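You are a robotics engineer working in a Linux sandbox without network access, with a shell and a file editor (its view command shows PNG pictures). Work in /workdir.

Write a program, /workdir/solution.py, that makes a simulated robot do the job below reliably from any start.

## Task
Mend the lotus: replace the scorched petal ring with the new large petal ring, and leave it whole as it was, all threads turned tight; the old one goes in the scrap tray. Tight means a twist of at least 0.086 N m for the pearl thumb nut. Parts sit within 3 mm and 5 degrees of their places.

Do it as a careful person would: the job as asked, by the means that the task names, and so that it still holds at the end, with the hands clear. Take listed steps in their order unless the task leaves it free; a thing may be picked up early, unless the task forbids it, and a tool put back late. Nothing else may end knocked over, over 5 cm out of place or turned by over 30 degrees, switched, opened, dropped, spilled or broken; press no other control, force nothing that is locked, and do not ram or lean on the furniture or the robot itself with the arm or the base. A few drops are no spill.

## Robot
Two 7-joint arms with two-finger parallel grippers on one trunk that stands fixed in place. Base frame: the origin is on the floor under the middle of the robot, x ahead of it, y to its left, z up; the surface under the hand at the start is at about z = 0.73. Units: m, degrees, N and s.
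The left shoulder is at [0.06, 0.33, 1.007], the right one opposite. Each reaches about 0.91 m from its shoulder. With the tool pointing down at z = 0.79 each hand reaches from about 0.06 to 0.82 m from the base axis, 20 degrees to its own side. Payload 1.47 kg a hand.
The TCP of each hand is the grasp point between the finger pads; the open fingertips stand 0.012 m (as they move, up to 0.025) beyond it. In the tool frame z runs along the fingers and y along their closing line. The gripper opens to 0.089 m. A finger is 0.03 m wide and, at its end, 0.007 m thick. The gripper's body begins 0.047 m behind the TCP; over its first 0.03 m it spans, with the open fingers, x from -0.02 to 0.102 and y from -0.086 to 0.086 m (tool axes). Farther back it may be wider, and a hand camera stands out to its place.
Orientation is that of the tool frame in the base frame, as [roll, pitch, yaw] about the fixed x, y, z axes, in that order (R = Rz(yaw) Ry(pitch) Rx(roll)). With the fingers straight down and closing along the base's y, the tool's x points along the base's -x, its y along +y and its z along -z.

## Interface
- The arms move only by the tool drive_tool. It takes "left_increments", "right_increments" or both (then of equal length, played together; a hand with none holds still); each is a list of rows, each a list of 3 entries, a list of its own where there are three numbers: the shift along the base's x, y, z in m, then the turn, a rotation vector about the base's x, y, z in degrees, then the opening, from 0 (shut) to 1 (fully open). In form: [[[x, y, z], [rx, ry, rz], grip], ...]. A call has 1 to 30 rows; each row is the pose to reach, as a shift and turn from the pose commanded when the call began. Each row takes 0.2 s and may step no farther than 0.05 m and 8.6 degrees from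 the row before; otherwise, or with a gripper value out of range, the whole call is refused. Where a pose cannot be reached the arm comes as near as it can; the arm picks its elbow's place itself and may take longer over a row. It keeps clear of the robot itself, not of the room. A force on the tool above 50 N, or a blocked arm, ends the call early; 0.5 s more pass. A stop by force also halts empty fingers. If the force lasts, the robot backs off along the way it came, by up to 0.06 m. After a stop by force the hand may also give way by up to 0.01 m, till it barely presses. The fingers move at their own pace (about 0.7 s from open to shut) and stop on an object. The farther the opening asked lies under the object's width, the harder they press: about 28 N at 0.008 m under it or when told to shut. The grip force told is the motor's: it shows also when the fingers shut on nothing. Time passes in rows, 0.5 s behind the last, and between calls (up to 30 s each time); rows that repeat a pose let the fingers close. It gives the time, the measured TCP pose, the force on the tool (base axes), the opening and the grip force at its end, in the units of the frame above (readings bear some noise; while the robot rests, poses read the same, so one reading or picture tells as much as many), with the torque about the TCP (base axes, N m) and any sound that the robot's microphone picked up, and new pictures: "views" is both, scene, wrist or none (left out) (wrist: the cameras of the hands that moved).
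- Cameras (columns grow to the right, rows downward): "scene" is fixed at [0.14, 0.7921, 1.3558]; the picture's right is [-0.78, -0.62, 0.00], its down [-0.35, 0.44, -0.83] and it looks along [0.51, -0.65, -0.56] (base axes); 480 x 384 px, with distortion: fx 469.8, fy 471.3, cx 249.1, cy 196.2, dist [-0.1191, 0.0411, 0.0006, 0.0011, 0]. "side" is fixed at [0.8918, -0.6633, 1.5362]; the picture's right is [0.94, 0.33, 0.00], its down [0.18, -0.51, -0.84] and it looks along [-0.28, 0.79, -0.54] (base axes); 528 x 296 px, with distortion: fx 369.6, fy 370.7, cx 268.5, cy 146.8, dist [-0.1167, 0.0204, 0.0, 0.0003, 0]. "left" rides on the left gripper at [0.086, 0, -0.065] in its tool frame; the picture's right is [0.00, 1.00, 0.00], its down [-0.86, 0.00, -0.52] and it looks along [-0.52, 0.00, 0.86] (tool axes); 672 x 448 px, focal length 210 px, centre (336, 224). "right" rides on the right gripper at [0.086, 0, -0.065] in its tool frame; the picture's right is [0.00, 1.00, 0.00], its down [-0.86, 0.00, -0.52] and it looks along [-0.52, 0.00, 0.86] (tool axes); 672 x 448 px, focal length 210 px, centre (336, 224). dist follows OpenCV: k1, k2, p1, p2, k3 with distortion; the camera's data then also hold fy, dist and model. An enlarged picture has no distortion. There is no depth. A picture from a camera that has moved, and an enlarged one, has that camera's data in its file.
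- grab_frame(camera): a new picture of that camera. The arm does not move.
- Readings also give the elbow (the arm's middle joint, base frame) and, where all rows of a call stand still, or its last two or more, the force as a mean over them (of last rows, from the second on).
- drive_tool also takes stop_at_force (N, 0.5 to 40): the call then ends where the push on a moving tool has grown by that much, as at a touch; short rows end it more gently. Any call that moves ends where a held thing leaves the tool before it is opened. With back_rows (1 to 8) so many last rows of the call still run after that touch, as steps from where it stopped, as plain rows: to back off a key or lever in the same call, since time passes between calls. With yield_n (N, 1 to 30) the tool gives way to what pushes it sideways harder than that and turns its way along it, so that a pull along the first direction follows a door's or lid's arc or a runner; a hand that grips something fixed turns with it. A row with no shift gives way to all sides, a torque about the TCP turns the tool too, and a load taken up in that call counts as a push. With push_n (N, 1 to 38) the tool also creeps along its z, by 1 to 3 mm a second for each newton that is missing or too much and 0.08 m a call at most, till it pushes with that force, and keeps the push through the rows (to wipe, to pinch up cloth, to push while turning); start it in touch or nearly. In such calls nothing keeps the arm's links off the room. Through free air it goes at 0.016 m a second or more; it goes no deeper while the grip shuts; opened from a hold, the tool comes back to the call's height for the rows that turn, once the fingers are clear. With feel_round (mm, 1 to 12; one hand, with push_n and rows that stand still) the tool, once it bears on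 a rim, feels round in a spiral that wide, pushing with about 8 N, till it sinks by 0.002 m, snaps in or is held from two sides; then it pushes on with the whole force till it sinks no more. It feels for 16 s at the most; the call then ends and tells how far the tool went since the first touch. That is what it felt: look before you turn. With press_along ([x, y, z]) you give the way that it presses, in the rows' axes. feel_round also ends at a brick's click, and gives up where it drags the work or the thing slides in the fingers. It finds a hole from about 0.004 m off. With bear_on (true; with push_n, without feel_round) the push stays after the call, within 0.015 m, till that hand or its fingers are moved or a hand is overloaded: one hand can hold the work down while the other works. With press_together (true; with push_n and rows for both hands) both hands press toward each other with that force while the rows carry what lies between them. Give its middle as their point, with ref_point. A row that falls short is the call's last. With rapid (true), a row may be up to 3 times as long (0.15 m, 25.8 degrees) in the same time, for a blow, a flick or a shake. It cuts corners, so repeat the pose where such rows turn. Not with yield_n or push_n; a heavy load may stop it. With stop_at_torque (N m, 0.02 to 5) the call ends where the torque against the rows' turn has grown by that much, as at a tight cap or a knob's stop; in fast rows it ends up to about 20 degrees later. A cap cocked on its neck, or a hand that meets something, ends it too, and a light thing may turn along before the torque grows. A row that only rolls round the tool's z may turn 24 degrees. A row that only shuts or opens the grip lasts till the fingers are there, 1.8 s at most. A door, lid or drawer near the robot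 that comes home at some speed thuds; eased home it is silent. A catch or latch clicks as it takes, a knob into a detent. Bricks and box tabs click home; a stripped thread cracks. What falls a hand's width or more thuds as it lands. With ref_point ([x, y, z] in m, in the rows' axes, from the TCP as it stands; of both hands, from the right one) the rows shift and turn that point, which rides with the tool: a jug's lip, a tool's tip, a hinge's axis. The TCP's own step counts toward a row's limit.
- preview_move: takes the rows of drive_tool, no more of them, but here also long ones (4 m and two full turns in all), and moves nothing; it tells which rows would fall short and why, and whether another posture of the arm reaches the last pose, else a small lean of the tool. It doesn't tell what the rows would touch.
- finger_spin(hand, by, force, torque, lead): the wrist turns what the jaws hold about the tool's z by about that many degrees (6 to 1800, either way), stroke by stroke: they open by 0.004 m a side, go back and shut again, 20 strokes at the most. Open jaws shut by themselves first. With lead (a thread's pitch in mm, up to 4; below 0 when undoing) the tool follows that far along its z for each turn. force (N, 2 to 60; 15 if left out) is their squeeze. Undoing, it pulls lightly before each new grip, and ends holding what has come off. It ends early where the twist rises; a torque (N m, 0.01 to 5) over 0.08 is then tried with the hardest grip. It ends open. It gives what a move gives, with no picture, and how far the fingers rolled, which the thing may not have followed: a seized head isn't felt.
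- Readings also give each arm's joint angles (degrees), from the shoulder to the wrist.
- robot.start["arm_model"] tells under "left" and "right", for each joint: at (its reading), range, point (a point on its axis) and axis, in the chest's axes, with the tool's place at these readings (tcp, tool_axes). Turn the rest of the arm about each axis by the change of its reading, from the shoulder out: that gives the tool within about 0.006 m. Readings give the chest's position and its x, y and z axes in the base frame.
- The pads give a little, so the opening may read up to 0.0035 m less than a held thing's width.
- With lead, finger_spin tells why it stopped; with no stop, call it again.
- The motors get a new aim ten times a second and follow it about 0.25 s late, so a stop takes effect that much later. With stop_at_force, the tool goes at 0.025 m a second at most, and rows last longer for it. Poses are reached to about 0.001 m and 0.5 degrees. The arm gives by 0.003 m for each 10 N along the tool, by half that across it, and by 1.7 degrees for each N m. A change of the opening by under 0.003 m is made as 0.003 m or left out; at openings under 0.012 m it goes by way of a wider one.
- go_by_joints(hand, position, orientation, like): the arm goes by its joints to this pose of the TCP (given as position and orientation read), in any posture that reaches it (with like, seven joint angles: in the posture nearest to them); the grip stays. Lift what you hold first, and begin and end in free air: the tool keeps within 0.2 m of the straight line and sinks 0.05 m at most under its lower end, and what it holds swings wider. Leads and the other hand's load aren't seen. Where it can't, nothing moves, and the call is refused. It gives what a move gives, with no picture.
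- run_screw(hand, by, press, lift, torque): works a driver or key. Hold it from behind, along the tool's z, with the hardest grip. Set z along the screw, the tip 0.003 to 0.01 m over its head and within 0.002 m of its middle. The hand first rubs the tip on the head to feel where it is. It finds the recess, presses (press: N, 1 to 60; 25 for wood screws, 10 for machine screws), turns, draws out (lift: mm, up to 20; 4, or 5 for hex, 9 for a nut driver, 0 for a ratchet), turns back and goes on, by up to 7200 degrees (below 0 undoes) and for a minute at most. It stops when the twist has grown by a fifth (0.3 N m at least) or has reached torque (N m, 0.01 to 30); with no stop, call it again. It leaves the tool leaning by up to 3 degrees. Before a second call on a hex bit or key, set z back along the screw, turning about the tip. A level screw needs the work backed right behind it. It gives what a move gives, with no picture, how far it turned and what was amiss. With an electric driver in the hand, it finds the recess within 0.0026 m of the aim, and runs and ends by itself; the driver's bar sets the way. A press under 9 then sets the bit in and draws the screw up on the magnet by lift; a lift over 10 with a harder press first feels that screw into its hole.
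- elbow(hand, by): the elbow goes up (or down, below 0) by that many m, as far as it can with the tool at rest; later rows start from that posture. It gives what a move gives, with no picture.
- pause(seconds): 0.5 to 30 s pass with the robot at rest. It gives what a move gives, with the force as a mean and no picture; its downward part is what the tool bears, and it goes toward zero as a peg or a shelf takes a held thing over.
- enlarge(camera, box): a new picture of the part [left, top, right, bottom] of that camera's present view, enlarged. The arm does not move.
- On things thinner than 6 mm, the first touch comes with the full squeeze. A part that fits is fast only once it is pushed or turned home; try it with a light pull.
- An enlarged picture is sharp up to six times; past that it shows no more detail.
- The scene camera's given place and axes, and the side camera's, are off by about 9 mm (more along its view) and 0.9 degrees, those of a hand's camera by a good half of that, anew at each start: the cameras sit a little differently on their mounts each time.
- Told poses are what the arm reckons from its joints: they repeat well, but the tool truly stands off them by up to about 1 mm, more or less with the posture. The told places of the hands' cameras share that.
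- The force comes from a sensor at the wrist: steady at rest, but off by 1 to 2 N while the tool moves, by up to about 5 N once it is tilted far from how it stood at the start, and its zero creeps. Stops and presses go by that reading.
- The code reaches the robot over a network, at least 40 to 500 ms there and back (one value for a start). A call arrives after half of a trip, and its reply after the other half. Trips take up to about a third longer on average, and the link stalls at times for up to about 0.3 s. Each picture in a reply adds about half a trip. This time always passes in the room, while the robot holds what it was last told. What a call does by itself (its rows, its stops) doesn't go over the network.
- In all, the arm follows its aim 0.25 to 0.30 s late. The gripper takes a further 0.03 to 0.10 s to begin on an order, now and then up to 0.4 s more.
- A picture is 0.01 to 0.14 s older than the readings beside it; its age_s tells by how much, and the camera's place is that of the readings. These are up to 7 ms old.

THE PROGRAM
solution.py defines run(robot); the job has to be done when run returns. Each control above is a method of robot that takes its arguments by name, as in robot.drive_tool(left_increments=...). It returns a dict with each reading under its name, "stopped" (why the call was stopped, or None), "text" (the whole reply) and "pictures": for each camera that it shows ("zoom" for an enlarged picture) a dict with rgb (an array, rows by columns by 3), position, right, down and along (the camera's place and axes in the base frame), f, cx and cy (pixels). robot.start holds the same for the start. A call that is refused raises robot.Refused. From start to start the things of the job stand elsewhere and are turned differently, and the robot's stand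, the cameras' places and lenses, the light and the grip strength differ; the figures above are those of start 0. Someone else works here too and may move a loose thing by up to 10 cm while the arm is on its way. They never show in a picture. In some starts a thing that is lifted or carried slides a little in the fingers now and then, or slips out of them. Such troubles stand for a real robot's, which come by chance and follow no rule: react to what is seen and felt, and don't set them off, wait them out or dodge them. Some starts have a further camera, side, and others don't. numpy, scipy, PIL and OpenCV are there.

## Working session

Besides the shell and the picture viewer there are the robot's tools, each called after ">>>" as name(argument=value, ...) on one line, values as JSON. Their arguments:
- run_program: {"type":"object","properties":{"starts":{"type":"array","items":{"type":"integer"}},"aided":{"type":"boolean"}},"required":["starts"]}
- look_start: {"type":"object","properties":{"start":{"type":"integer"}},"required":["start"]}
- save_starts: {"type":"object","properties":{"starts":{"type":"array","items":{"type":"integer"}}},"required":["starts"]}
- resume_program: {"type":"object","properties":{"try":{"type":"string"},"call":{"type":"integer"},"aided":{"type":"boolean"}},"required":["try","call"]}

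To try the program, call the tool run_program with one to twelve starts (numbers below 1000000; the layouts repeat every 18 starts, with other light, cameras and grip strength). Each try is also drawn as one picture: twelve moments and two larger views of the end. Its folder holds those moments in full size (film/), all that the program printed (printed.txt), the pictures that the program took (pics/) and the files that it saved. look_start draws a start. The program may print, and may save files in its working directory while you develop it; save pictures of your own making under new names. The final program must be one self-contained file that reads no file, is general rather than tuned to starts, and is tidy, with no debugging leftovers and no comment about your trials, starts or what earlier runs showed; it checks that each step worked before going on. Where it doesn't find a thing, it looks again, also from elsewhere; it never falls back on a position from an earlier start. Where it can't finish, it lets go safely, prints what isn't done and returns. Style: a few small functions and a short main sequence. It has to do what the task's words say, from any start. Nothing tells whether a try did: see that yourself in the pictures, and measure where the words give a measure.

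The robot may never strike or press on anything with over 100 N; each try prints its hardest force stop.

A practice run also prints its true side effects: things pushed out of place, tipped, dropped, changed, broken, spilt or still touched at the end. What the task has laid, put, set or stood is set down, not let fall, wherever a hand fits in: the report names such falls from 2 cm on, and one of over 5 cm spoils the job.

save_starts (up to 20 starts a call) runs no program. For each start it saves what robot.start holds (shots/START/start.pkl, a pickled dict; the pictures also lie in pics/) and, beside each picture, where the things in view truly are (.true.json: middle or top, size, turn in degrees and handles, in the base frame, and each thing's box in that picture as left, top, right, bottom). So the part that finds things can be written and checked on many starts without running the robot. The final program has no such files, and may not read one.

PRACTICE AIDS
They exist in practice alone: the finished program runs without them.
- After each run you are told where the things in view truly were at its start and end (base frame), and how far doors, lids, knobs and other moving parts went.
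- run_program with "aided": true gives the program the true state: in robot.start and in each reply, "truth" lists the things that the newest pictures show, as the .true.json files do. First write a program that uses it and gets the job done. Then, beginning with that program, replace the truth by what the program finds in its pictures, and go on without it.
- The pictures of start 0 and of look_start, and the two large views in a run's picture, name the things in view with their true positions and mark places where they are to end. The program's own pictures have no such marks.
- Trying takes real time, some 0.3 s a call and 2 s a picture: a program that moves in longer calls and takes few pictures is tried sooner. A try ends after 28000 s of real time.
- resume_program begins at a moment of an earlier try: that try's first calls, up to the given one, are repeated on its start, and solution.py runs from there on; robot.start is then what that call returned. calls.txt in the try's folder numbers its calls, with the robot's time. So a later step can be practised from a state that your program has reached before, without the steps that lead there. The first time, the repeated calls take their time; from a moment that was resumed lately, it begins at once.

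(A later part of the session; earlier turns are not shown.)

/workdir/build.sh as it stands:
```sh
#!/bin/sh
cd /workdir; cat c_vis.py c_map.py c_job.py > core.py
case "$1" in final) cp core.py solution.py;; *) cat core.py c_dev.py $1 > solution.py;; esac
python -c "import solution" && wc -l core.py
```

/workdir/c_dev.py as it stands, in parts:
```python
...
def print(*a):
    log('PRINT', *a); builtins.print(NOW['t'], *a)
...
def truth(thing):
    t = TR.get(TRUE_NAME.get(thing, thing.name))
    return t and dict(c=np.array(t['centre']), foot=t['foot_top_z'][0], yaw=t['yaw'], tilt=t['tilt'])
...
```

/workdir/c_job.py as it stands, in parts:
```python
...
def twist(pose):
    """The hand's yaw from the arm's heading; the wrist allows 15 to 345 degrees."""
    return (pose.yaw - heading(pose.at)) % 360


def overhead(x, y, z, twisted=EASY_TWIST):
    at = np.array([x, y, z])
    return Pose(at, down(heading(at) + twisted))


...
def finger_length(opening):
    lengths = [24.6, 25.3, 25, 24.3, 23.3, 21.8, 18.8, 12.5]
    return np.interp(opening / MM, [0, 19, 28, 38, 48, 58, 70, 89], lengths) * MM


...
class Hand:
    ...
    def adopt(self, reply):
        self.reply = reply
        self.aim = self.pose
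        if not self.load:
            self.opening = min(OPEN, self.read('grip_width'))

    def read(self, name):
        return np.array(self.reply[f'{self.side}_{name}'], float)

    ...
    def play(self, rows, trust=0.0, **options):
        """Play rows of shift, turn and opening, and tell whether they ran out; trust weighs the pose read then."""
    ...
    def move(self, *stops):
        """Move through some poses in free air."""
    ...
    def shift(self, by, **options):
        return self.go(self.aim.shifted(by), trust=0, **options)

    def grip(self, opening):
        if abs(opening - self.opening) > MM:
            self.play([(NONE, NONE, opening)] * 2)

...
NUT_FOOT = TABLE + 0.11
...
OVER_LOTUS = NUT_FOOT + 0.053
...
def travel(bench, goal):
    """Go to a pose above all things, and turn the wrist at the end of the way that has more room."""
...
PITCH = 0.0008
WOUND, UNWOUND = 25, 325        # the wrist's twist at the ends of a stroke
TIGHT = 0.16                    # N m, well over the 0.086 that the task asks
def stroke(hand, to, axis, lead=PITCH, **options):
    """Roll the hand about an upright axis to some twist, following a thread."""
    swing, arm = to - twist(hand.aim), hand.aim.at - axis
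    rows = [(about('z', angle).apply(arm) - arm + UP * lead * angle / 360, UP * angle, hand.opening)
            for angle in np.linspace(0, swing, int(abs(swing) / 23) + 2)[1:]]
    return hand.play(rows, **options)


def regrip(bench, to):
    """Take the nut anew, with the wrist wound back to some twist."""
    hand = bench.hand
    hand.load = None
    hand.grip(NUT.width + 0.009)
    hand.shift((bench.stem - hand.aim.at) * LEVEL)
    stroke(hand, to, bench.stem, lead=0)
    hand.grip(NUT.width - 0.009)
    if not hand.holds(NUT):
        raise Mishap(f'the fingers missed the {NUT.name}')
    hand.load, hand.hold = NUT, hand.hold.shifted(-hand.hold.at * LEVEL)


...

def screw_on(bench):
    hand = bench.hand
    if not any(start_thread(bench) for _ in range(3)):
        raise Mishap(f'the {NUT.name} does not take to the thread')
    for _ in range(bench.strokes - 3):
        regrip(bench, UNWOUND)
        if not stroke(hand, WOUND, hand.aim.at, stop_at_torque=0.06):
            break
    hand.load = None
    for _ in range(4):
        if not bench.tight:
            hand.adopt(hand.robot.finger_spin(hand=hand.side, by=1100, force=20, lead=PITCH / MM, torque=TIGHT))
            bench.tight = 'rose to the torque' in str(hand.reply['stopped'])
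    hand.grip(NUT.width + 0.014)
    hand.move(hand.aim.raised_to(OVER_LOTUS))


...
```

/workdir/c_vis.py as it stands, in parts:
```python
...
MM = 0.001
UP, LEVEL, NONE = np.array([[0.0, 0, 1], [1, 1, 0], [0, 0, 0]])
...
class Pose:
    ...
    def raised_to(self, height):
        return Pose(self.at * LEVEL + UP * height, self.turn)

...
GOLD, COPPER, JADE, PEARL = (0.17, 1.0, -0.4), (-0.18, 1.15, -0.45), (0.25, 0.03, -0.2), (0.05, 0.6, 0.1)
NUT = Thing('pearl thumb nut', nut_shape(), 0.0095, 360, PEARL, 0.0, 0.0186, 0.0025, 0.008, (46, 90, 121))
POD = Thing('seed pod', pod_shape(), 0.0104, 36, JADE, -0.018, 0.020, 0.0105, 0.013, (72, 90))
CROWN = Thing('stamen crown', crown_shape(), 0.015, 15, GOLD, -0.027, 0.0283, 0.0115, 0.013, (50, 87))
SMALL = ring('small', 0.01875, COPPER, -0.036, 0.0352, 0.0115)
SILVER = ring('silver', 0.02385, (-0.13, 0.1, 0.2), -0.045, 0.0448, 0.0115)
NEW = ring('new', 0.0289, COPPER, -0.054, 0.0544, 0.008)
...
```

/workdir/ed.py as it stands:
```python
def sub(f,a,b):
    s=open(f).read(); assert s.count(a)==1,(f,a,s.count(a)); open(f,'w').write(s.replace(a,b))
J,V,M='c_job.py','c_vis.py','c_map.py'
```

View /workdir/v/o55.png

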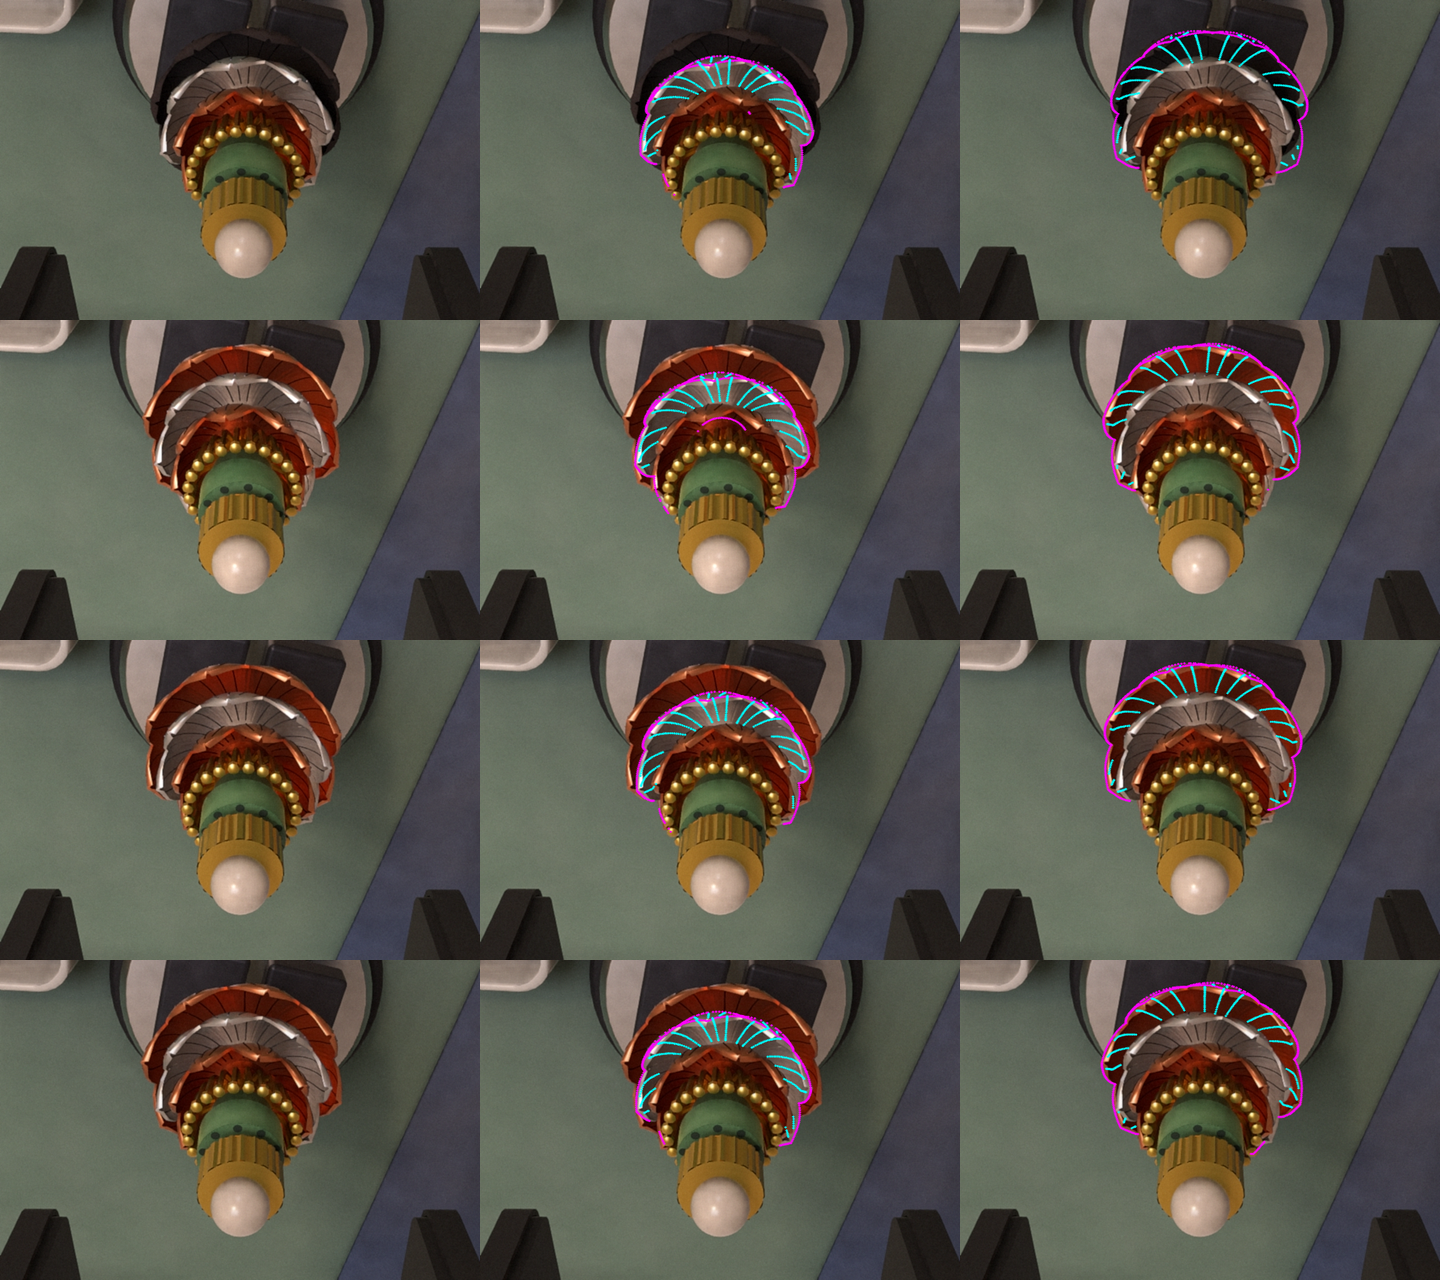

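```bash
cd /workdir && sed -n '22,92p' runs/033_start55/calls.txt | awk '{printf "%s:%.1f ", $1, $2-p; p=$2}'; echo; echo; sed -n '351,398p' runs/033_start55/calls.txt | awk '{printf "%s:%.1f%s ", $1, $2-p, substr($4,1,1); p=$2}'; echo; echo; sed -n '1361,1407p' runs/033_start55/calls.txt | awk '{printf "%s:%.1f%s ", $1, $2-p, substr($4,1,1); p=$2}'; echo; echo;  sed -n '1738,1785p' runs/033_start55/calls.txt | awk '{printf "%s:%.1f%s ", $1, $2-p, substr($4,1,1); p=$2}'; echo; for s in 48 49 50 51 52 53 54 56 57 59; do echo -n "$s: "; awk '{d=$2-p; p=$2; if ($4=="finger_spin") printf "spin %.1f (prev %.1f) ", d, l; l=d}' runs/033_start$s/calls.txt; echo; done
cat > solution.py <<'EOF'
def state(robot):
    r = robot.grab_frame(camera='scene'); t = r['truth']; t = t['things'] if isinstance(t, dict) else t
    r2 = robot.grab_frame(camera='left'); t2 = r2['truth']; t2 = t2['things'] if isinstance(t2, dict) else t2
    d = {x['name']: x for x in t + t2}
    print({k[:12]: (d[k]['yaw'], d[k]['foot_top_z'][0], d[k]['tilt']) for k in d if any(w in k for w in ('petal', 'pod', 'crown', 'nut'))})
def run(robot):
    print({k: v for k, v in robot.start.items() if k.startswith('left') or k == 'stopped'})
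    state(robot)
    r = robot.finger_spin(hand='left', by=1100, force=20, lead=0.8, torque=0.16)
    print([l for l in r['text'].split('\n') if not l.startswith(('right', 'truth', 'chest'))])
    state(robot)
EOF
```

```text
22:33.6 23:0.8 24:1.7 25:1.7 26:1.2 27:0.8 28:0.8 29:1.2 30:3.3 31:0.8 32:0.8 33:0.8 34:1.2 35:0.8 36:3.4 37:1.1 38:3.4 39:0.8 40:0.8 41:0.8 42:1.2 43:0.8 44:3.3 45:1.2 46:3.4 47:0.8 48:0.8 49:0.8 50:1.2 51:0.8 52:3.6 53:1.2 54:3.4 55:0.8 56:0.7 57:0.8 58:1.2 59:0.8 60:3.4 61:1.2 62:3.3 63:0.8 64:0.8 65:0.8 66:1.2 67:0.8 68:3.3 69:1.2 70:3.4 71:0.8 72:0.8 73:0.8 74:1.2 75:0.8 76:3.4 77:1.2 78:3.4 79:0.7 80:0.8 81:0.8 82:1.2 83:0.8 84:3.4 85:1.1 86:3.4 87:0.8 88:0.8 89:0.8 90:0.8 91:0.8 92:1.3 

351:523.1e 352:1.4d 353:0.7d 354:0.8d 355:0.8d 356:0.8d 357:0.8d 358:0.8d 359:0.8d 360:0.8d 361:3.1d 362:3.4d 363:0.8d 364:0.8d 365:1.2d 366:0.8d 367:3.3d 368:1.4d 369:4.6d 370:1.2d 371:0.8d 372:3.4d 373:1.2d 374:4.5d 375:1.9d 376:0.8d 377:3.6d 378:1.1d 379:3.8d 380:1.2d 381:0.8d 382:3.4d 383:1.2d 384:4.6d 385:2.0d 386:0.8d 387:3.5d 388:1.2d 389:4.6d 390:50.3f 391:1.2d 392:1.5d 393:2.0d 394:3.0d 395:0.0e 396:1.4d 397:0.8d 398:0.0e 

1361:2132.3e 1362:1.9d 1363:0.8d 1364:0.8d 1365:0.8d 1366:0.8d 1367:0.8d 1368:0.7d 1369:3.2d 1370:3.5d 1371:0.8d 1372:0.8d 1373:1.0d 1374:1.2d 1375:0.7d 1376:3.4d 1377:1.2d 1378:4.6d 1379:1.9d 1380:0.8d 1381:3.4d 1382:1.2d 1383:3.7d 1384:1.2d 1385:0.8d 1386:3.4d 1387:1.2d 1388:4.2d 1389:1.1d 1390:0.8d 1391:3.4d 1392:1.2d 1393:3.8d 1394:1.2d 1395:0.7d 1396:3.4d 1397:1.2d 1398:4.6d 1399:33.1f 1400:1.0d 1401:0.8d 1402:1.2d 1403:1.9d 1404:0.1e 1405:1.5d 1406:0.8d 1407:0.1e 

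1738:2725.8e 1739:1.1d 1740:0.8d 1741:0.8d 1742:0.8d 1743:0.7d 1744:0.8d 1745:0.8d 1746:0.8d 1747:3.5d 1748:3.4d 1749:0.8d 1750:0.8d 1751:0.8d 1752:1.1d 1753:0.8d 1754:3.4d 1755:1.2d 1756:3.8d 1757:1.2d 1758:0.8d 1759:3.3d 1760:1.2d 1761:4.6d 1762:1.2d 1763:0.8d 1764:3.3d 1765:1.2d 1766:4.2d 1767:1.2d 1768:0.8d 1769:3.6d 1770:1.2d 1771:3.5d 1772:1.2d 1773:0.8d 1774:3.4d 1775:1.2d 1776:4.0d 1777:32.8f 1778:1.0d 1779:1.6d 1780:1.1d 1781:3.2d 1782:0.1e 1783:1.3d 1784:0.8d 1785:0.0e 
48: spin 33.7 (prev 3.9) 
49: spin 33.7 (prev 3.4) 
50: spin 33.7 (prev 3.6) 
51: spin 42.7 (prev 5.1) 
52: spin 33.1 (prev 3.5) 
53: spin 42.0 (prev 4.2) 
54: spin 33.6 (prev 4.3) 
56: spin 34.0 (prev 4.8) 
57: spin 52.6 (prev 4.0) 
59: spin 33.7 (prev 4.6) 
```

>>> resume_program(try="033_start55", call=389, aided=true)

```text
start 55: the program ran to its end; ended at 646 s after 5 calls; force stops 0; side effects: none; picture: runs/034_start55/film.png
truly, at the start (base frame, m): large petal ring middle [0.592, 0.103, 0.739], turned -9.0 degrees; silver petal ring middle [0.698, 0.08, 0.804], turned -67.0 degrees; small petal ring middle [0.698, 0.08, 0.813], turned -90.0 degrees; gilt stamen crown middle [0.698, 0.08, 0.822], turned -67.0 degrees; jade seed pod middle [0.698, 0.08, 0.831], turned -90.0 degrees; pearl thumb nut middle [0.698, 0.08, 0.851], turned -90.0 degrees; scorched petal ring middle [0.698, 0.08, 0.795], turned -90.0 degrees; scrap dish top [0.665, -0.042, 0.734], turned -79.0 degrees
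truly, at the end (base frame, m): large petal ring middle [0.698, 0.08, 0.795], turned -3.0 degrees; silver petal ring middle [0.698, 0.08, 0.804], turned -116.0 degrees; small petal ring middle [0.698, 0.081, 0.813], turned -108.0 degrees; gilt stamen crown middle [0.698, 0.08, 0.822], turned -121.0 degrees; jade seed pod middle [0.698, 0.08, 0.831], turned -133.0 degrees; pearl thumb nut middle [0.698, 0.08, 0.851], turned -5.0 degrees; scorched petal ring middle [0.662, -0.042, 0.743], turned -53.0 degrees; scrap dish top [0.665, -0.042, 0.734], turned -79.0 degrees; scrap tray middle [0.665, -0.042, 0.742], turned -79.0 degrees; lotus leaflet middle [0.993, 0.136, 0.863], turned -91.0 degrees; bronze bearing middle [0.833, -0.17, 0.739], turned -90.0 degrees; long roller middle [0.675, -0.241, 0.761], turned -180.0 degrees; short roller middle [0.747, -0.23, 0.761], turned -180.0 degrees; roller rest middle [0.71, -0.24, 0.746], turned -90.0 degrees; bronze bearing middle [0.901, -0.17, 0.739], turned -90.0 degrees; white nylon saddle middle [0.833, -0.24, 0.749], turned -90.0 degrees
{'stopped': None, 'left_position': [0.6972, 0.0803, 0.8661], 'left_orientation': [-179.9, 0.1, -176.4], 'left_ft_force': [0.8, 0.4, 0.0], 'left_wrist_torque': [-0.06, -0.03, -0.03], 'left_grip_width': 0.0185, 'left_finger_force': 24.0, 'left_joint angles': [10.7, 51.9, 19.9, 58.6, -16.4, 71.8, -147.9], 'left_elbow': [0.313, 0.2641, 1.149], "left joints allow a turn about the tool's z of": [30.0, -350.0]}
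{'large petal ': (0.0, 0.786, 0), 'silver petal': (-112.0, 0.795, 0), 'small petal ': (-90.0, 0.804, 0), 'gilt stamen ': (-83.0, 0.813, 0), 'jade seed po': (-90.0, 0.822, 0), 'pearl thumb ': (139.0, 0.841, 0), 'scorched pet': (-53.0, 0.734, 0)}
['time_s: 646.2', 'left_position: [0.6979, 0.0796, 0.8643]', 'left_orientation: [179.9, -0.4, -107.4]', 'left_ft_force: [0.4, 0.4, 0.0]', 'left_mean force: [0.47, 0.33, -0.14]', 'left_wrist_torque: [-0.06, 0.06, -0.02]', 'left_grip_width: 0.0283', 'left_finger_force: 0.1', 'left_joint angles: [13.6, 51.7, 14.4, 58.2, -11.4, 71.4, -81.1]', 'left_elbow: [0.3109, 0.2562, 1.1491]', 'fingers rolled: 467.0', 'strokes: 5', 'stopped: the twist at the wrist rose to the torque asked for']
{'large petal ': (-3.0, 0.786, 0), 'silver petal': (-116.0, 0.795, 0), 'small petal ': (-108.0, 0.804, 0), 'gilt stamen ': (-121.0, 0.813, 0), 'jade seed po': (-133.0, 0.822, 0), 'pearl thumb ': (-5.0, 0.84, 0), 'scorched pet': (-53.0, 0.734, 0)}
```

```bash
cd /workdir && cp final_v1.py solution.py; for d in runs/025_start*; do echo -n "$d: first grip "; grep -A3 '> unscrew' $d/log.txt | grep '\. d' | head -1 | awk '{printf "%s ", $7}'; echo -n " before spin "; grep -B1 '    \. f' $d/log.txt | head -1 | awk '{printf "%s ", $7}'; echo -n " after "; grep '    \. f' $d/log.txt | awk '{printf "%s ", $7}'; grep '    \. f' $d/log.txt | grep -o 'fingers rolled.*' | tr '\n' ' '; echo; done; awk '/> screw_on/{f=1} f{print} /    \. f/{if(f) exit}' runs/025_start37/log.txt | cut -c1-150
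```

```text
runs/025_start36: first grip 0.8688]  before spin 0.8687]  after 0.867] fingers rolled: 310.0 strokes: 4 
runs/025_start37: first grip 0.8681]  before spin 0.8712]  after 0.8674] fingers rolled: 999.0 strokes: 8 
runs/025_start38: first grip 0.8688]  before spin 0.8711]  after 0.8687] 0.8684] fingers rolled: 970.0 strokes: 6 fingers rolled: 30.0 strokes: 2 
runs/025_start39: first grip 0.8668]  before spin 0.8673]  after 0.8665] fingers rolled: 319.0 strokes: 4 
runs/025_start40: first grip 0.8684]  before spin 0.8696]  after 0.8681] fingers rolled: 319.0 strokes: 4 
runs/025_start41: first grip 0.8674]  before spin 0.8675]  after 0.8668] fingers rolled: 319.0 strokes: 4 
runs/025_start42: first grip 0.8695]  before spin 0.8743]  after 0.8698] 0.867] fingers rolled: 1100.0 strokes: 7 fingers rolled: 697.0 strokes: 6 
runs/025_start43: first grip 0.8688]  before spin 0.8727]  after 0.87] 0.8684] fingers rolled: 1100.0 strokes: 7 fingers rolled: 714.0 strokes: 6 
runs/025_start44: first grip 0.8671]  before spin 0.8686]  after 0.8687] fingers rolled: 319.0 strokes: 4 
runs/025_start45: first grip 0.8675]  before spin 0.869]  after 0.8676] fingers rolled: 319.0 strokes: 4 
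runs/025_start46: first grip 0.8687]  before spin 0.872]  after 0.8694] 0.8683] fingers rolled: 1100.0 strokes: 7 fingers rolled: 647.0 strokes: 6 
runs/025_start47: first grip 0.8681]  before spin 0.8683]  after 0.8671] fingers rolled: 329.0 strokes: 4 
 618.5 > screw_on
 618.5 > start_thread
 618.5 > over_stem
 622.9     . d 14 [0.6983 0.0794 0.8886] [-180.0 -0.1 -169.8] [-0.2 0.1 0.1] 0.0189 16.5 [16, 51, 12, 55, -9, 75, -144] 
 622.9   see 079 pearl thumb nut OK 0.72 (699.0 79.5 861.1 y9.9 t0.0)  n=7 0.9s
 626.0     . d 1 [0.6975 0.0801 0.8821] [179.9 -0.1 -169.3] [-0.2 0.2 0.0] 0.0189 16.5  
 627.0     . d 1 [0.6976 0.0802 0.8774] [179.9 -0.1 -169.3] [-0.2 0.2 0.1] 0.0189 17.1  
 628.0     . d 1 [0.6976 0.08 0.8769] [179.9 -0.1 -169.3] [-0.1 0.2 0.2] 0.0189 15.8  
 629.0     . d 1 [0.6976 0.0802 0.8757] [179.9 -0.1 -169.3] [-0.3 0.2 0.3] 0.0189 16.2  
 630.0     . d 1 [0.6977 0.0802 0.8758] [-180.0 -0.1 -169.3] [-0.3 0.2 0.2] 0.0189 16.7  
 631.0     . d 1 [0.6972 0.0802 0.8746] [179.9 -0.1 -169.3] [-0.8 0.4 0.6] 0.0189 16.7  
 632.0     . d 1 [0.6972 0.0802 0.8746] [-180.0 -0.1 -169.3] [-0.8 0.3 2.3] 0.0189 16.1  
 635.5     . d 13 [0.6981 0.0807 0.8735] [179.8 -0.1 123.7] [-1.3 0.5 0.8] 0.0189 17.2 [40, 56, -37, 56, 31, 76, 132] 
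 639.1     . d 14 [0.6977 0.0804 0.8726] [179.9 -0.1 -176.2] [0.2 0.4 -0.1] 0.0189 16.4 [16, 51, 11, 57, -9, 72, -151] 
 639.1 > is_threaded
 640.1     . d 1 [0.6977 0.0804 0.8726] [179.8 -0.1 -176.2] [0.4 0.1 -1.4] 0.0189 16.5  
 641.1     . d 1 [0.6978 0.0804 0.8726] [179.9 -0.1 -176.2] [1.0 -0.3 -5.6] 0.0189 15.6  
 642.1     . d 1 [0.6977 0.0804 0.8726] [179.9 -0.1 -176.2] [-1.5 0.6 -1.8] 0.0189 15.8  
 643.5     . d 2 [0.6978 0.0804 0.8726] [179.9 -0.1 -176.2] [-0.2 0.2 0.4] 0.0282 0.0  
 644.5     . d 1 [0.6977 0.0804 0.8726] [179.9 -0.1 -176.2] [-0.4 0.1 0.3] 0.0282 0.0  
 648.1     . d 14 [0.698 0.0805 0.8729] [179.8 -0.2 123.8] [-0.4 0.5 0.3] 0.0282 0.0 [40, 56, -36, 56, 30, 76, 133] 
 649.5     . d 2 [0.6983 0.0801 0.8721] [179.8 -0.2 123.6] [0.7 0.7 0.3] 0.0189 21.7  
 655.9     . d 14 [0.6986 0.0804 0.8711] [179.9 -0.1 -176.4] [-0.4 -0.1 0.4] 0.0189 21.8 [16, 51, 10, 57, -8, 72, -152] 
 658.0     . d 2 [0.6987 0.0803 0.8721] [179.9 0.0 -176.4] [-0.3 0.4 0.8] 0.0275 0.1  
 659.0     . d 1 [0.6985 0.0804 0.8714] [179.9 -0.1 -176.4] [-0.4 0.3 0.4] 0.0275 0.2  
 662.6     . d 14 [0.6985 0.08 0.872] [179.9 -0.1 123.5] [-0.3 0.4 0.3] 0.0275 0.0 [40, 56, -37, 56, 31, 76, 132] 
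 664.0     . d 2 [0.6984 0.0804 0.8718] [179.9 -0.1 123.5] [-0.2 0.3 0.3] 0.0182 22.8  
 669.2     . d 14 [0.6982 0.0805 0.8706] [179.8 0.0 -176.3] [0.2 0.3 0.3] 0.0182 22.6 [15, 51, 12, 57, -10, 72, -151] 
 670.6     . d 2 [0.6982 0.0805 0.8707] [179.8 0.0 -176.4] [-0.2 0.3 0.3] 0.0275 0.1  
 671.6     . d 1 [0.6982 0.0805 0.8706] [179.8 0.0 -176.4] [-0.3 0.4 0.2] 0.0275 0.0  
 676.0     . d 14 [0.6983 0.0806 0.8721] [179.8 0.2 123.6] [-0.4 0.3 0.4] 0.0275 0.0 [40, 56, -37, 57, 31, 76, 132] 
 677.4     . d 2 [0.6983 0.0806 0.872] [179.8 0.2 123.6] [-0.2 0.3 0.3] 0.0182 23.4  
 681.1     . d 14 [0.6982 0.0804 0.8712] [180.0 0.1 -117.0] [-0.3 0.8 0.3] 0.0182 22.7 [21, 51, 1, 58, -1, 72, -95] STOP stopped in row 13 (left hand)
 755.9     . f 0 [0.698 0.0806 0.8674] [179.6 0.5 -0.1] [-0.2 0.4 0.4] 0.0288 0.0  STOP the twist at the wrist rose to the torque asked for fingers ro
```

```bash
cd /workdir && for d in runs/0[23]*_start*; do [ -f $d/log.txt ] && { f=$(grep -A12 '> unscrew' $d/log.txt | grep '\. d 2' | awk '$14<0.02 {print $15}' | head -1); [ -n "$f" ] && echo -n "${d#runs/}:$f "; }; done; echo; ls -d runs/02[6-9]* runs/03[0-2]* | tr '\n' ' '
cat > solution.py <<'EOF'
def state(robot):
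    r2 = robot.grab_frame(camera='left'); t2 = r2['truth']; t2 = t2['things'] if isinstance(t2, dict) else t2
    d = {x['name']: x for x in t2}
    print({k[:7]: (d[k]['yaw'], d[k]['foot_top_z'][0]) for k in d if any(w in k for w in ('petal', 'pod', 'crown', 'nut'))})
def run(robot):
    state(robot)
    Z = [0, 0, 0]
    robot.drive_tool(left_increments=[[Z, Z, 0.31]] * 2, views='none')
    robot.drive_tool(left_increments=[[[0, 0, 0.0035], Z, 0.31]], views='none')
    for T in (0.16, 0.16):
        r = robot.finger_spin(hand='left', by=1100, force=20, lead=0.8, torque=T)
        print([l for l in r['text'].split('\n') if l.startswith(('left_pos', 'fingers', 'stro', 'stop'))])
        state(robot)
EOF
```

```text
020_start12:22.2 020_start3:21.9 020_start7:22.3 021_start12:21.1 021_start7:22.6 022_start13:21.1 022_start16:22.7 022_start2:22.7 022_start6:22.3 022_start9:22.9 024_start12:21.7 024_start13:21.2 024_start16:22.2 024_start4:22.5 024_start6:22.1 024_start7:22.6 025_start36:21.7 025_start37:22.3 025_start38:22.4 025_start39:21.9 025_start40:22.8 025_start41:23.0 025_start42:23.0 025_start43:22.6 025_start44:22.1 025_start45:23.1 025_start46:22.2 025_start47:22.4 
runs/026_start38 runs/027_start38 runs/028_start38 runs/029_start38 runs/030_start38 runs/031_start38 runs/032_start37 runs/032_start38 runs/032_start41 runs/032_start46 
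```

>>> resume_program(try="033_start55", call=389, aided=true)

```text
start 55: the program ran to its end; ended at 643 s after 7 calls; force stops 0; side effects: none; picture: runs/035_start55/film.png
truly, at the start (base frame, m): large petal ring middle [0.592, 0.103, 0.739], turned -9.0 degrees; silver petal ring middle [0.698, 0.08, 0.804], turned -67.0 degrees; small petal ring middle [0.698, 0.08, 0.813], turned -90.0 degrees; gilt stamen crown middle [0.698, 0.08, 0.822], turned -67.0 degrees; jade seed pod middle [0.698, 0.08, 0.831], turned -90.0 degrees; pearl thumb nut middle [0.698, 0.08, 0.851], turned -90.0 degrees; scorched petal ring middle [0.698, 0.08, 0.795], turned -90.0 degrees; scrap dish top [0.665, -0.042, 0.734], turned -79.0 degrees
truly, at the end (base frame, m): large petal ring middle [0.698, 0.08, 0.795], turned 0.0 degrees; silver petal ring middle [0.698, 0.08, 0.804], turned -112.0 degrees; small petal ring middle [0.698, 0.08, 0.813], turned -90.0 degrees; gilt stamen crown middle [0.698, 0.08, 0.822], turned -83.0 degrees; jade seed pod middle [0.698, 0.08, 0.831], turned -91.0 degrees; pearl thumb nut middle [0.698, 0.08, 0.851], turned 128.0 degrees; scorched petal ring middle [0.662, -0.042, 0.743], turned -53.0 degrees; scrap dish top [0.665, -0.042, 0.734], turned -79.0 degrees; scrap tray middle [0.665, -0.042, 0.742], turned -79.0 degrees; lotus leaflet middle [0.993, 0.136, 0.863], turned -91.0 degrees; bronze bearing middle [0.833, -0.17, 0.739], turned -90.0 degrees; long roller middle [0.675, -0.241, 0.761], turned -180.0 degrees; short roller middle [0.747, -0.23, 0.761], turned -180.0 degrees; roller rest middle [0.71, -0.24, 0.746], turned -90.0 degrees; bronze bearing middle [0.901, -0.17, 0.739], turned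 -90.0 degrees; white nylon saddle middle [0.833, -0.24, 0.749], turned -90.0 degrees
{'large p': (0.0, 0.786), 'silver ': (-112.0, 0.795), 'small p': (-90.0, 0.804), 'gilt st': (-83.0, 0.813), 'jade se': (-90.0, 0.822), 'pearl t': (139.0, 0.841), 'scorche': (-53.0, 0.734)}
['left_position: [0.6977, 0.0801, 0.8686]', 'fingers rolled: 320.0', 'strokes: 4', 'stopped: the twist at the wrist rose to the torque asked for']
{'large p': (0.0, 0.786), 'silver ': (-112.0, 0.795), 'small p': (-90.0, 0.804), 'gilt st': (-83.0, 0.813), 'jade se': (-91.0, 0.822), 'pearl t': (131.0, 0.84), 'scorche': (-53.0, 0.734)}
['left_position: [0.6979, 0.0804, 0.8687]', 'fingers rolled: 1.0', 'strokes: 2', 'stopped: the twist at the wrist rose to the torque asked for']
{'large p': (0.0, 0.786), 'silver ': (-112.0, 0.795), 'small p': (-90.0, 0.804), 'gilt st': (-83.0, 0.813), 'jade se': (-91.0, 0.822), 'pearl t': (128.0, 0.84), 'scorche': (-53.0, 0.734)}
```

```bash
cd /workdir && cat > solution.py <<'EOF'
def run(robot):
    s = robot.start
    print(s['stopped'], s['left_position'], s['left_orientation'], s['left_grip_width'], s['time_s'])
    for k in range(14):
        r = robot.grab_frame(camera=['scene', 'left', 'right'][k % 2]); t = r['truth']; t = t['things'] if isinstance(t, dict) else t
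        print(r['time_s'], [(x['centre'], x['tilt']) for x in t if 'pod' in x['name']])
EOF
grep -B3 -h 'PRINT.*slipped' runs/01[5-9]*/log.txt runs/025*/log.txt 2>/dev/null | grep -E 'PRINT|\. d' | cut -c1-200 | tail -50
```

```text
 591.3     . d 2 [0.597 0.0796 0.8495] [-180.0 -0.1 -172.3] [0.2 -0.4 0.7] 0.0281 16.8 
 593.6     . d 8 [0.5971 0.0793 0.8884] [-179.9 -0.1 -172.3] [0.2 -0.3 0.2] 0.0281 16.4 
 595.6     . d 21 [0.4494 0.1517 0.9201] [180.0 -3.1 -168.1] [0.3 -0.3 0.3] 0.0248 0.2 STOP stopped in row 8 (left hand): the held thing left the tool; the commanded pose is now the measured one heard
 595.6 PRINT RESULT stamen crown FAILED the stamen crown slipped out of the fingers
 143.2     . d 21 [0.4776 0.0182 0.9205] [180.0 -20.0 25.8] [-0.1 0.0 -0.4] 0.0188 22.4 
 148.0     . d 21 [0.4774 0.0185 0.9196] [-179.7 -52.6 -107.9] [0.1 -0.3 -0.5] 0.0188 22.6 
 149.8     . d 5 [0.4779 0.0179 0.8784] [-179.8 -57.3 -126.9] [0.2 0.0 -0.1] 0.01 0.0 STOP stopped in row 5 (left hand): the held thing left the tool; the commanded pose is now the measured one heard:
 149.8 PRINT RESULT pearl thumb nut FAILED the pearl thumb nut slipped out of the fingers
 191.5     . d 10 [0.6344 0.083 0.9199] [-179.7 -0.1 -160.1] [-0.1 -0.6 -0.2] 0.0173 0.1 [32, 33, -12, 80, 8, 68, -141] STOP stopped in row 5 (left hand): the held thing left the tool; the commanded p
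 191.5 PRINT the seed pod slipped out of the fingers; trying again
 530.7     . d 14 [0.5628 0.0511 0.9196] [179.8 -0.6 -174.7] [-0.1 0.2 0.0] 0.016 0.1 [36, 23, -8, 95, 4, 63, -148] STOP stopped in row 12 (left hand): the held thing left the tool; the commanded pose
 530.7 PRINT the pearl thumb nut slipped out of the fingers; it may have moved the part below
 355.7     . d 20 [0.5657 0.3947 0.9203] [-180.0 0.0 -155.5] [-0.1 0.5 -0.6] 0.0512 0.0 [6, 10, -14, 112, 3, 58, -165] STOP stopped in row 7 (left hand): the held thing left the tool; the commanded po
 355.7 PRINT the new petal ring slipped out of the fingers; it may have moved the part below
 177.2     . d 8 [0.5886 0.1471 0.9195] [179.8 0.2 126.0] [-0.2 0.0 0.5] 0.0097 0.1  STOP stopped in row 4 (left hand): the held thing left the tool; the commanded pose is now the measured one
 177.2 PRINT the pearl thumb nut slipped out of the fingers; trying again
 210.2     . d 9 [0.5969 0.0796 0.85] [180.0 -0.1 -172.2] [0.0 0.1 -0.3] 0.0403 0.0 [41, 32, -20, 95, 13, 55, -155] 
 212.0     . d 2 [0.5969 0.0799 0.8498] [180.0 -0.1 -172.3] [0.2 0.0 -0.2] 0.0279 16.7  
 214.2     . d 8 [0.5973 0.0804 0.8873] [180.0 0.0 -172.2] [0.0 0.1 -0.5] 0.0251 0.1  STOP stopped in row 8 (left hand): the held thing left the tool; the commanded pose is now the measured one
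 214.2 PRINT the stamen crown slipped out of the fingers; trying again
 564.0     . d 13 [0.514 -0.0263 0.8611] [180.0 0.0 -179.6] [0.0 0.2 -0.4] 0.0172 0.1 [50, 27, -13, 99, 7, 54, -146] STOP stopped in row 4 (left hand): the held thing left the tool; the commanded pose
 564.0 PRINT the seed pod slipped out of the fingers; it may have moved the part below
 716.9     . d 13 [0.5111 0.1141 0.9202] [-180.0 0.0 -162.4] [0.1 -0.1 -0.2] 0.0172 0.0 [24, 8, 2, 115, 0, 57, -137] STOP stopped in row 10 (left hand): the held thing left the tool; the commanded pos
 716.9 PRINT the seed pod slipped out of the fingers; it may have moved the part below
 244.5     . d 9 [0.45 0.1839 0.9191] [-179.7 0.1 -151.8] [0.3 0.4 -0.4] 0.0312 0.0 [39, -7, -18, 133, -3, 54, -129] STOP stopped in row 8 (left hand): the held thing left the tool; the commanded pose
 244.5 PRINT the small petal ring slipped out of the fingers; trying again
 568.5     . d 11 [0.5725 0.0828 0.9197] [179.9 -0.3 -171.4] [0.4 0.5 0.1] 0.0123 0.1 [32, 22, -7, 97, 3, 62, -148] STOP stopped in row 10 (left hand): the held thing left the tool; the commanded pose
 568.5 PRINT the pearl thumb nut slipped out of the fingers; it may have moved the part below
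 470.6     . d 14 [0.4574 0.1655 0.9203] [-180.0 0.0 -158.0] [-0.5 0.0 0.3] 0.031 0.1 [40, -4, -17, 130, -2, 54, -134] STOP stopped in row 10 (left hand): the held thing left the tool; the commanded p
 470.6 PRINT the small petal ring slipped out of the fingers; it may have moved the part below
 612.6     . d 18 [0.3666 -0.0392 0.8838] [180.0 -0.1 164.7] [-0.2 0.4 -0.1] 0.0241 0.1 [40, 8, 11, 122, -2, 50, -144] STOP stopped in row 4 (left hand): the held thing left the tool; the commanded po
 612.6 PRINT the stamen crown slipped out of the fingers; it may have moved the part below
 205.7     . d 9 [0.5473 0.1296 0.8495] [-179.7 0.0 -172.1] [0.0 -0.1 0.1] 0.04 0.0 [29, 19, -7, 113, 3, 48, -152] 
 207.7     . d 2 [0.5478 0.1293 0.8499] [-180.0 -0.3 -172.1] [-0.4 0.3 2.5] 0.0281 16.9  
 209.4     . d 8 [0.5479 0.1293 0.8808] [-179.9 -0.2 -172.1] [0.0 0.0 0.1] 0.0241 0.1  STOP stopped in row 7 (left hand): the held thing left the tool; the commanded pose is now the measured one
 209.4 PRINT the stamen crown slipped out of the fingers; trying again
```

>>> resume_program(try="033_start58", call=339, aided=true)

```text
start 58: the program crashed; ended at 543 s after 1 calls; force stops 0; side effects: lotus pod on the floor; picture: runs/036_start58/film.png
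truly, at the start (base frame, m): large petal ring middle [0.588, 0.265, 0.741], turned -158.0 degrees; silver petal ring middle [0.598, 0.08, 0.804], turned -67.0 degrees; small petal ring middle [0.598, 0.08, 0.813], turned -90.0 degrees; gilt stamen crown middle [0.598, 0.08, 0.822], turned -67.0 degrees; jade seed pod middle [0.598, 0.08, 0.831], turned -90.0 degrees; pearl thumb nut middle [0.598, 0.08, 0.851], turned -90.0 degrees; scorched petal ring middle [0.598, 0.08, 0.795], turned -90.0 degrees; scrap dish top [0.699, 0.036, 0.734], turned 174.0 degrees; long roller middle [0.575, -0.241, 0.761], turned -180.0 degrees; short roller middle [0.647, -0.23, 0.761], turned -180.0 degrees; roller rest middle [0.61, -0.24, 0.746], turned -90.0 degrees; index card middle [0.21, 0.62, 0.926], turned 0.0 degrees
truly, at the end (base frame, m): large petal ring middle [0.598, 0.08, 0.795], turned 180.0 degrees; silver petal ring middle [0.598, 0.08, 0.804], turned -67.0 degrees; small petal ring middle [0.598, 0.08, 0.813], turned -90.0 degrees; gilt stamen crown middle [0.598, 0.08, 0.822], turned -67.0 degrees; jade seed pod middle [0.537, 0.387, 0.74], turned -55.0 degrees; pearl thumb nut middle [0.502, -0.017, 0.741], turned 132.0 degrees; scorched petal ring middle [0.697, 0.036, 0.743], turned 23.0 degrees; scrap dish top [0.699, 0.036, 0.734], turned 174.0 degrees; scrap tray middle [0.699, 0.036, 0.742], turned 174.0 degrees; long roller middle [0.575, -0.241, 0.761], turned -180.0 degrees; short roller middle [0.647, -0.23, 0.761], turned -180.0 degrees; bronze bearing middle [0.733, -0.17, 0.739], turned -90.0 degrees; roller rest middle [0.61, -0.24, 0.746], turned -90.0 degrees; lotus leaflet middle [0.917, 0.16, 0.863], turned -94.0 degrees; bronze bearing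 middle [0.801, -0.17, 0.739], turned -90.0 degrees; white nylon saddle middle [0.733, -0.24, 0.749], turned -90.0 degrees
stopped in row 10 (left hand): the held thing left the tool; the commanded pose is now the measured one [0.5512, 0.0797, 0.9199] [179.9, 0.1, -164.3] 0.0156 542.7
Traceback (most recent call last):
  File "solution.py", line 6, in run
    print(r['time_s'], [(x['centre'], x['tilt']) for x in t if 'pod' in x['name']])
          ~^^^^^^^^^^
KeyError: 'time_s'
```

```bash
cd /workdir && python - <<'EOF'
from ed import *
sub('c_vis.py', "PEARL, 0.0, 0.0186, 0.0025, 0.008,", "PEARL, 0.0, 0.0186, 0.004, 0.008,")
sub(J, '''    """Take the nut anew, with the wrist wound back to some twist."""
    hand = bench.hand
    hand.load = None
    hand.grip(NUT.width + 0.009)
    hand.shift((bench.stem - hand.aim.at) * LEVEL)
''', '''    """Take the nut anew, with the wrist wound back to some twist and the fingertips clear of the pod."""
    hand = bench.hand
    hand.load = None
    hand.grip(NUT.width + 0.009)
    height = max(hand.aim.at[2], NUT_FOOT + NUT.bite + finger_length(NUT.width))
    hand.shift(bench.stem * LEVEL + UP * height - hand.aim.at)
''')
sub(J, '''def screw_on(bench):
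    hand = bench.hand
''', '''def tighten(bench):
    """Turn the nut on by up to two turns, and tell whether its twist has risen to tight."""
    hand = bench.hand
    regrip(bench, UNWOUND)
    hand.load = None
    hand.adopt(hand.robot.finger_spin(hand=hand.side, by=720, force=20, lead=PITCH / MM, torque=TIGHT))
    return 'rose to the torque' in str(hand.reply['stopped'])


def screw_on(bench):
    hand = bench.hand
''')
sub(J, '''    hand.load = None
    for _ in range(4):
        if not bench.tight:
            hand.adopt(hand.robot.finger_spin(hand=hand.side, by=1100, force=20, lead=PITCH / MM, torque=TIGHT))
            bench.tight = 'rose to the torque' in str(hand.reply['stopped'])
''', '''    bench.tight = any(tighten(bench) for _ in range(5))
''')
EOF
cat > x_verify.py <<'EOF'


_withdraw_plain = withdraw
def withdraw(bench):
    """Dev only: measure the twist that the finished nut holds, by how far a further known twist turns it."""
    hand, robot = bench.hand, bench.hand.robot
    if bench.tight and not hand.load:
        def state():
            robot.grab_frame(camera='left'); return [truth(t) and truth(t)['yaw'] for t in (NUT, POD, CROWN, SMALL, SILVER, NEW)]
        hand.grip(NUT.width + 0.012)
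        travel(bench, overhead(*bench.stem[:2], OVER_LOTUS, 180))
        hand.move(hand.aim.raised_to(NUT_FOOT + 0.004 + finger_length(NUT.width)))
        before = state()
        hand.grip(NUT.width - 0.009)
        out = []
        for k in range(14):
            stroke(hand, twist(hand.aim) - 1.5, hand.aim.at, 0)
            robot.grab_frame(camera='left')
            out.append(f"{hand.read('wrist_torque')[2]:.2f}/{truth(NUT)['yaw']:.0f}")
        hand.grip(NUT.width + 0.012)
        hand.play([(NONE, NONE, hand.opening)] * 2)
        print('YAWS', before, 'zero', hand.read('wrist_torque')[2], 'TWIST', ' '.join(out))
    _withdraw_plain(bench)
EOF
./build.sh x_verify.py && sed -n '/^def regrip/,/^# ---/p' c_job.py
```

```text
1315 core.py
def regrip(bench, to):
    """Take the nut anew, with the wrist wound back to some twist and the fingertips clear of the pod."""
    hand = bench.hand
    hand.load = None
    hand.grip(NUT.width + 0.009)
    height = max(hand.aim.at[2], NUT_FOOT + NUT.bite + finger_length(NUT.width))
    hand.shift(bench.stem * LEVEL + UP * height - hand.aim.at)
    stroke(hand, to, bench.stem, lead=0)
    hand.grip(NUT.width - 0.009)
    if not hand.holds(NUT):
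        raise Mishap(f'the fingers missed the {NUT.name}')
    hand.load, hand.hold = NUT, hand.hold.shifted(-hand.hold.at * LEVEL)


def is_threaded(hand, zero):
    """Pull lightly on the held nut, and tell whether the thread holds it."""
    ease(hand, zero)
    start = hand.aim
    for _ in range(4):
        hand.shift(UP * 1.5 * MM)
        if (hand.force - zero)[2] < -3.5:
            hand.go(start, trust=0)
            return True
    return False


def unscrew(bench, zero):
    hand, bench.tight = bench.hand, False
    for count in range(1, 16):
        regrip(bench, WOUND)
        stroke(hand, UNWOUND, hand.aim.at)
        if not is_threaded(hand, zero):
            bench.strokes = bench.strokes or count
            return
    hand.release()
    raise Mishap(f'the {NUT.name} does not come off')


def start_thread(bench):
    """Rest the held nut on the stem, turn it back and then forward, and tell whether the thread has taken it."""
    hand = bench.hand
    zero = over_stem(bench)
    hand.shift(-UP * 0.004)
    for _ in range(14):
        push = hand.force - zero
        if push[2] < 2:
            hand.shift(push * LEVEL * 0.15 * MM * (np.hypot(*push[:2]) > 0.8) - UP * MM)
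    for to, lead in ((UNWOUND, 0), (WOUND, PITCH)):
        stroke(hand, to, (hand.aim * hand.hold).at, lead)
    return is_threaded(hand, zero)


def tighten(bench):
    """Turn the nut on by up to two turns, and tell whether its twist has risen to tight."""
    hand = bench.hand
    regrip(bench, UNWOUND)
    hand.load = None
    hand.adopt(hand.robot.finger_spin(hand=hand.side, by=720, force=20, lead=PITCH / MM, torque=TIGHT))
    return 'rose to the torque' in str(hand.reply['stopped'])


def screw_on(bench):
    hand = bench.hand
    if not any(start_thread(bench) for _ in range(3)):
        raise Mishap(f'the {NUT.name} does not take to the thread')
    for _ in range(bench.strokes - 3):
        regrip(bench, UNWOUND)
        if not stroke(hand, WOUND, hand.aim.at, stop_at_torque=0.06):
            break
    bench.tight = any(tighten(bench) for _ in range(5))
    hand.grip(NUT.width + 0.014)
    hand.move(hand.aim.raised_to(OVER_LOTUS))


# ---------------------------------------------------------------- the job
```

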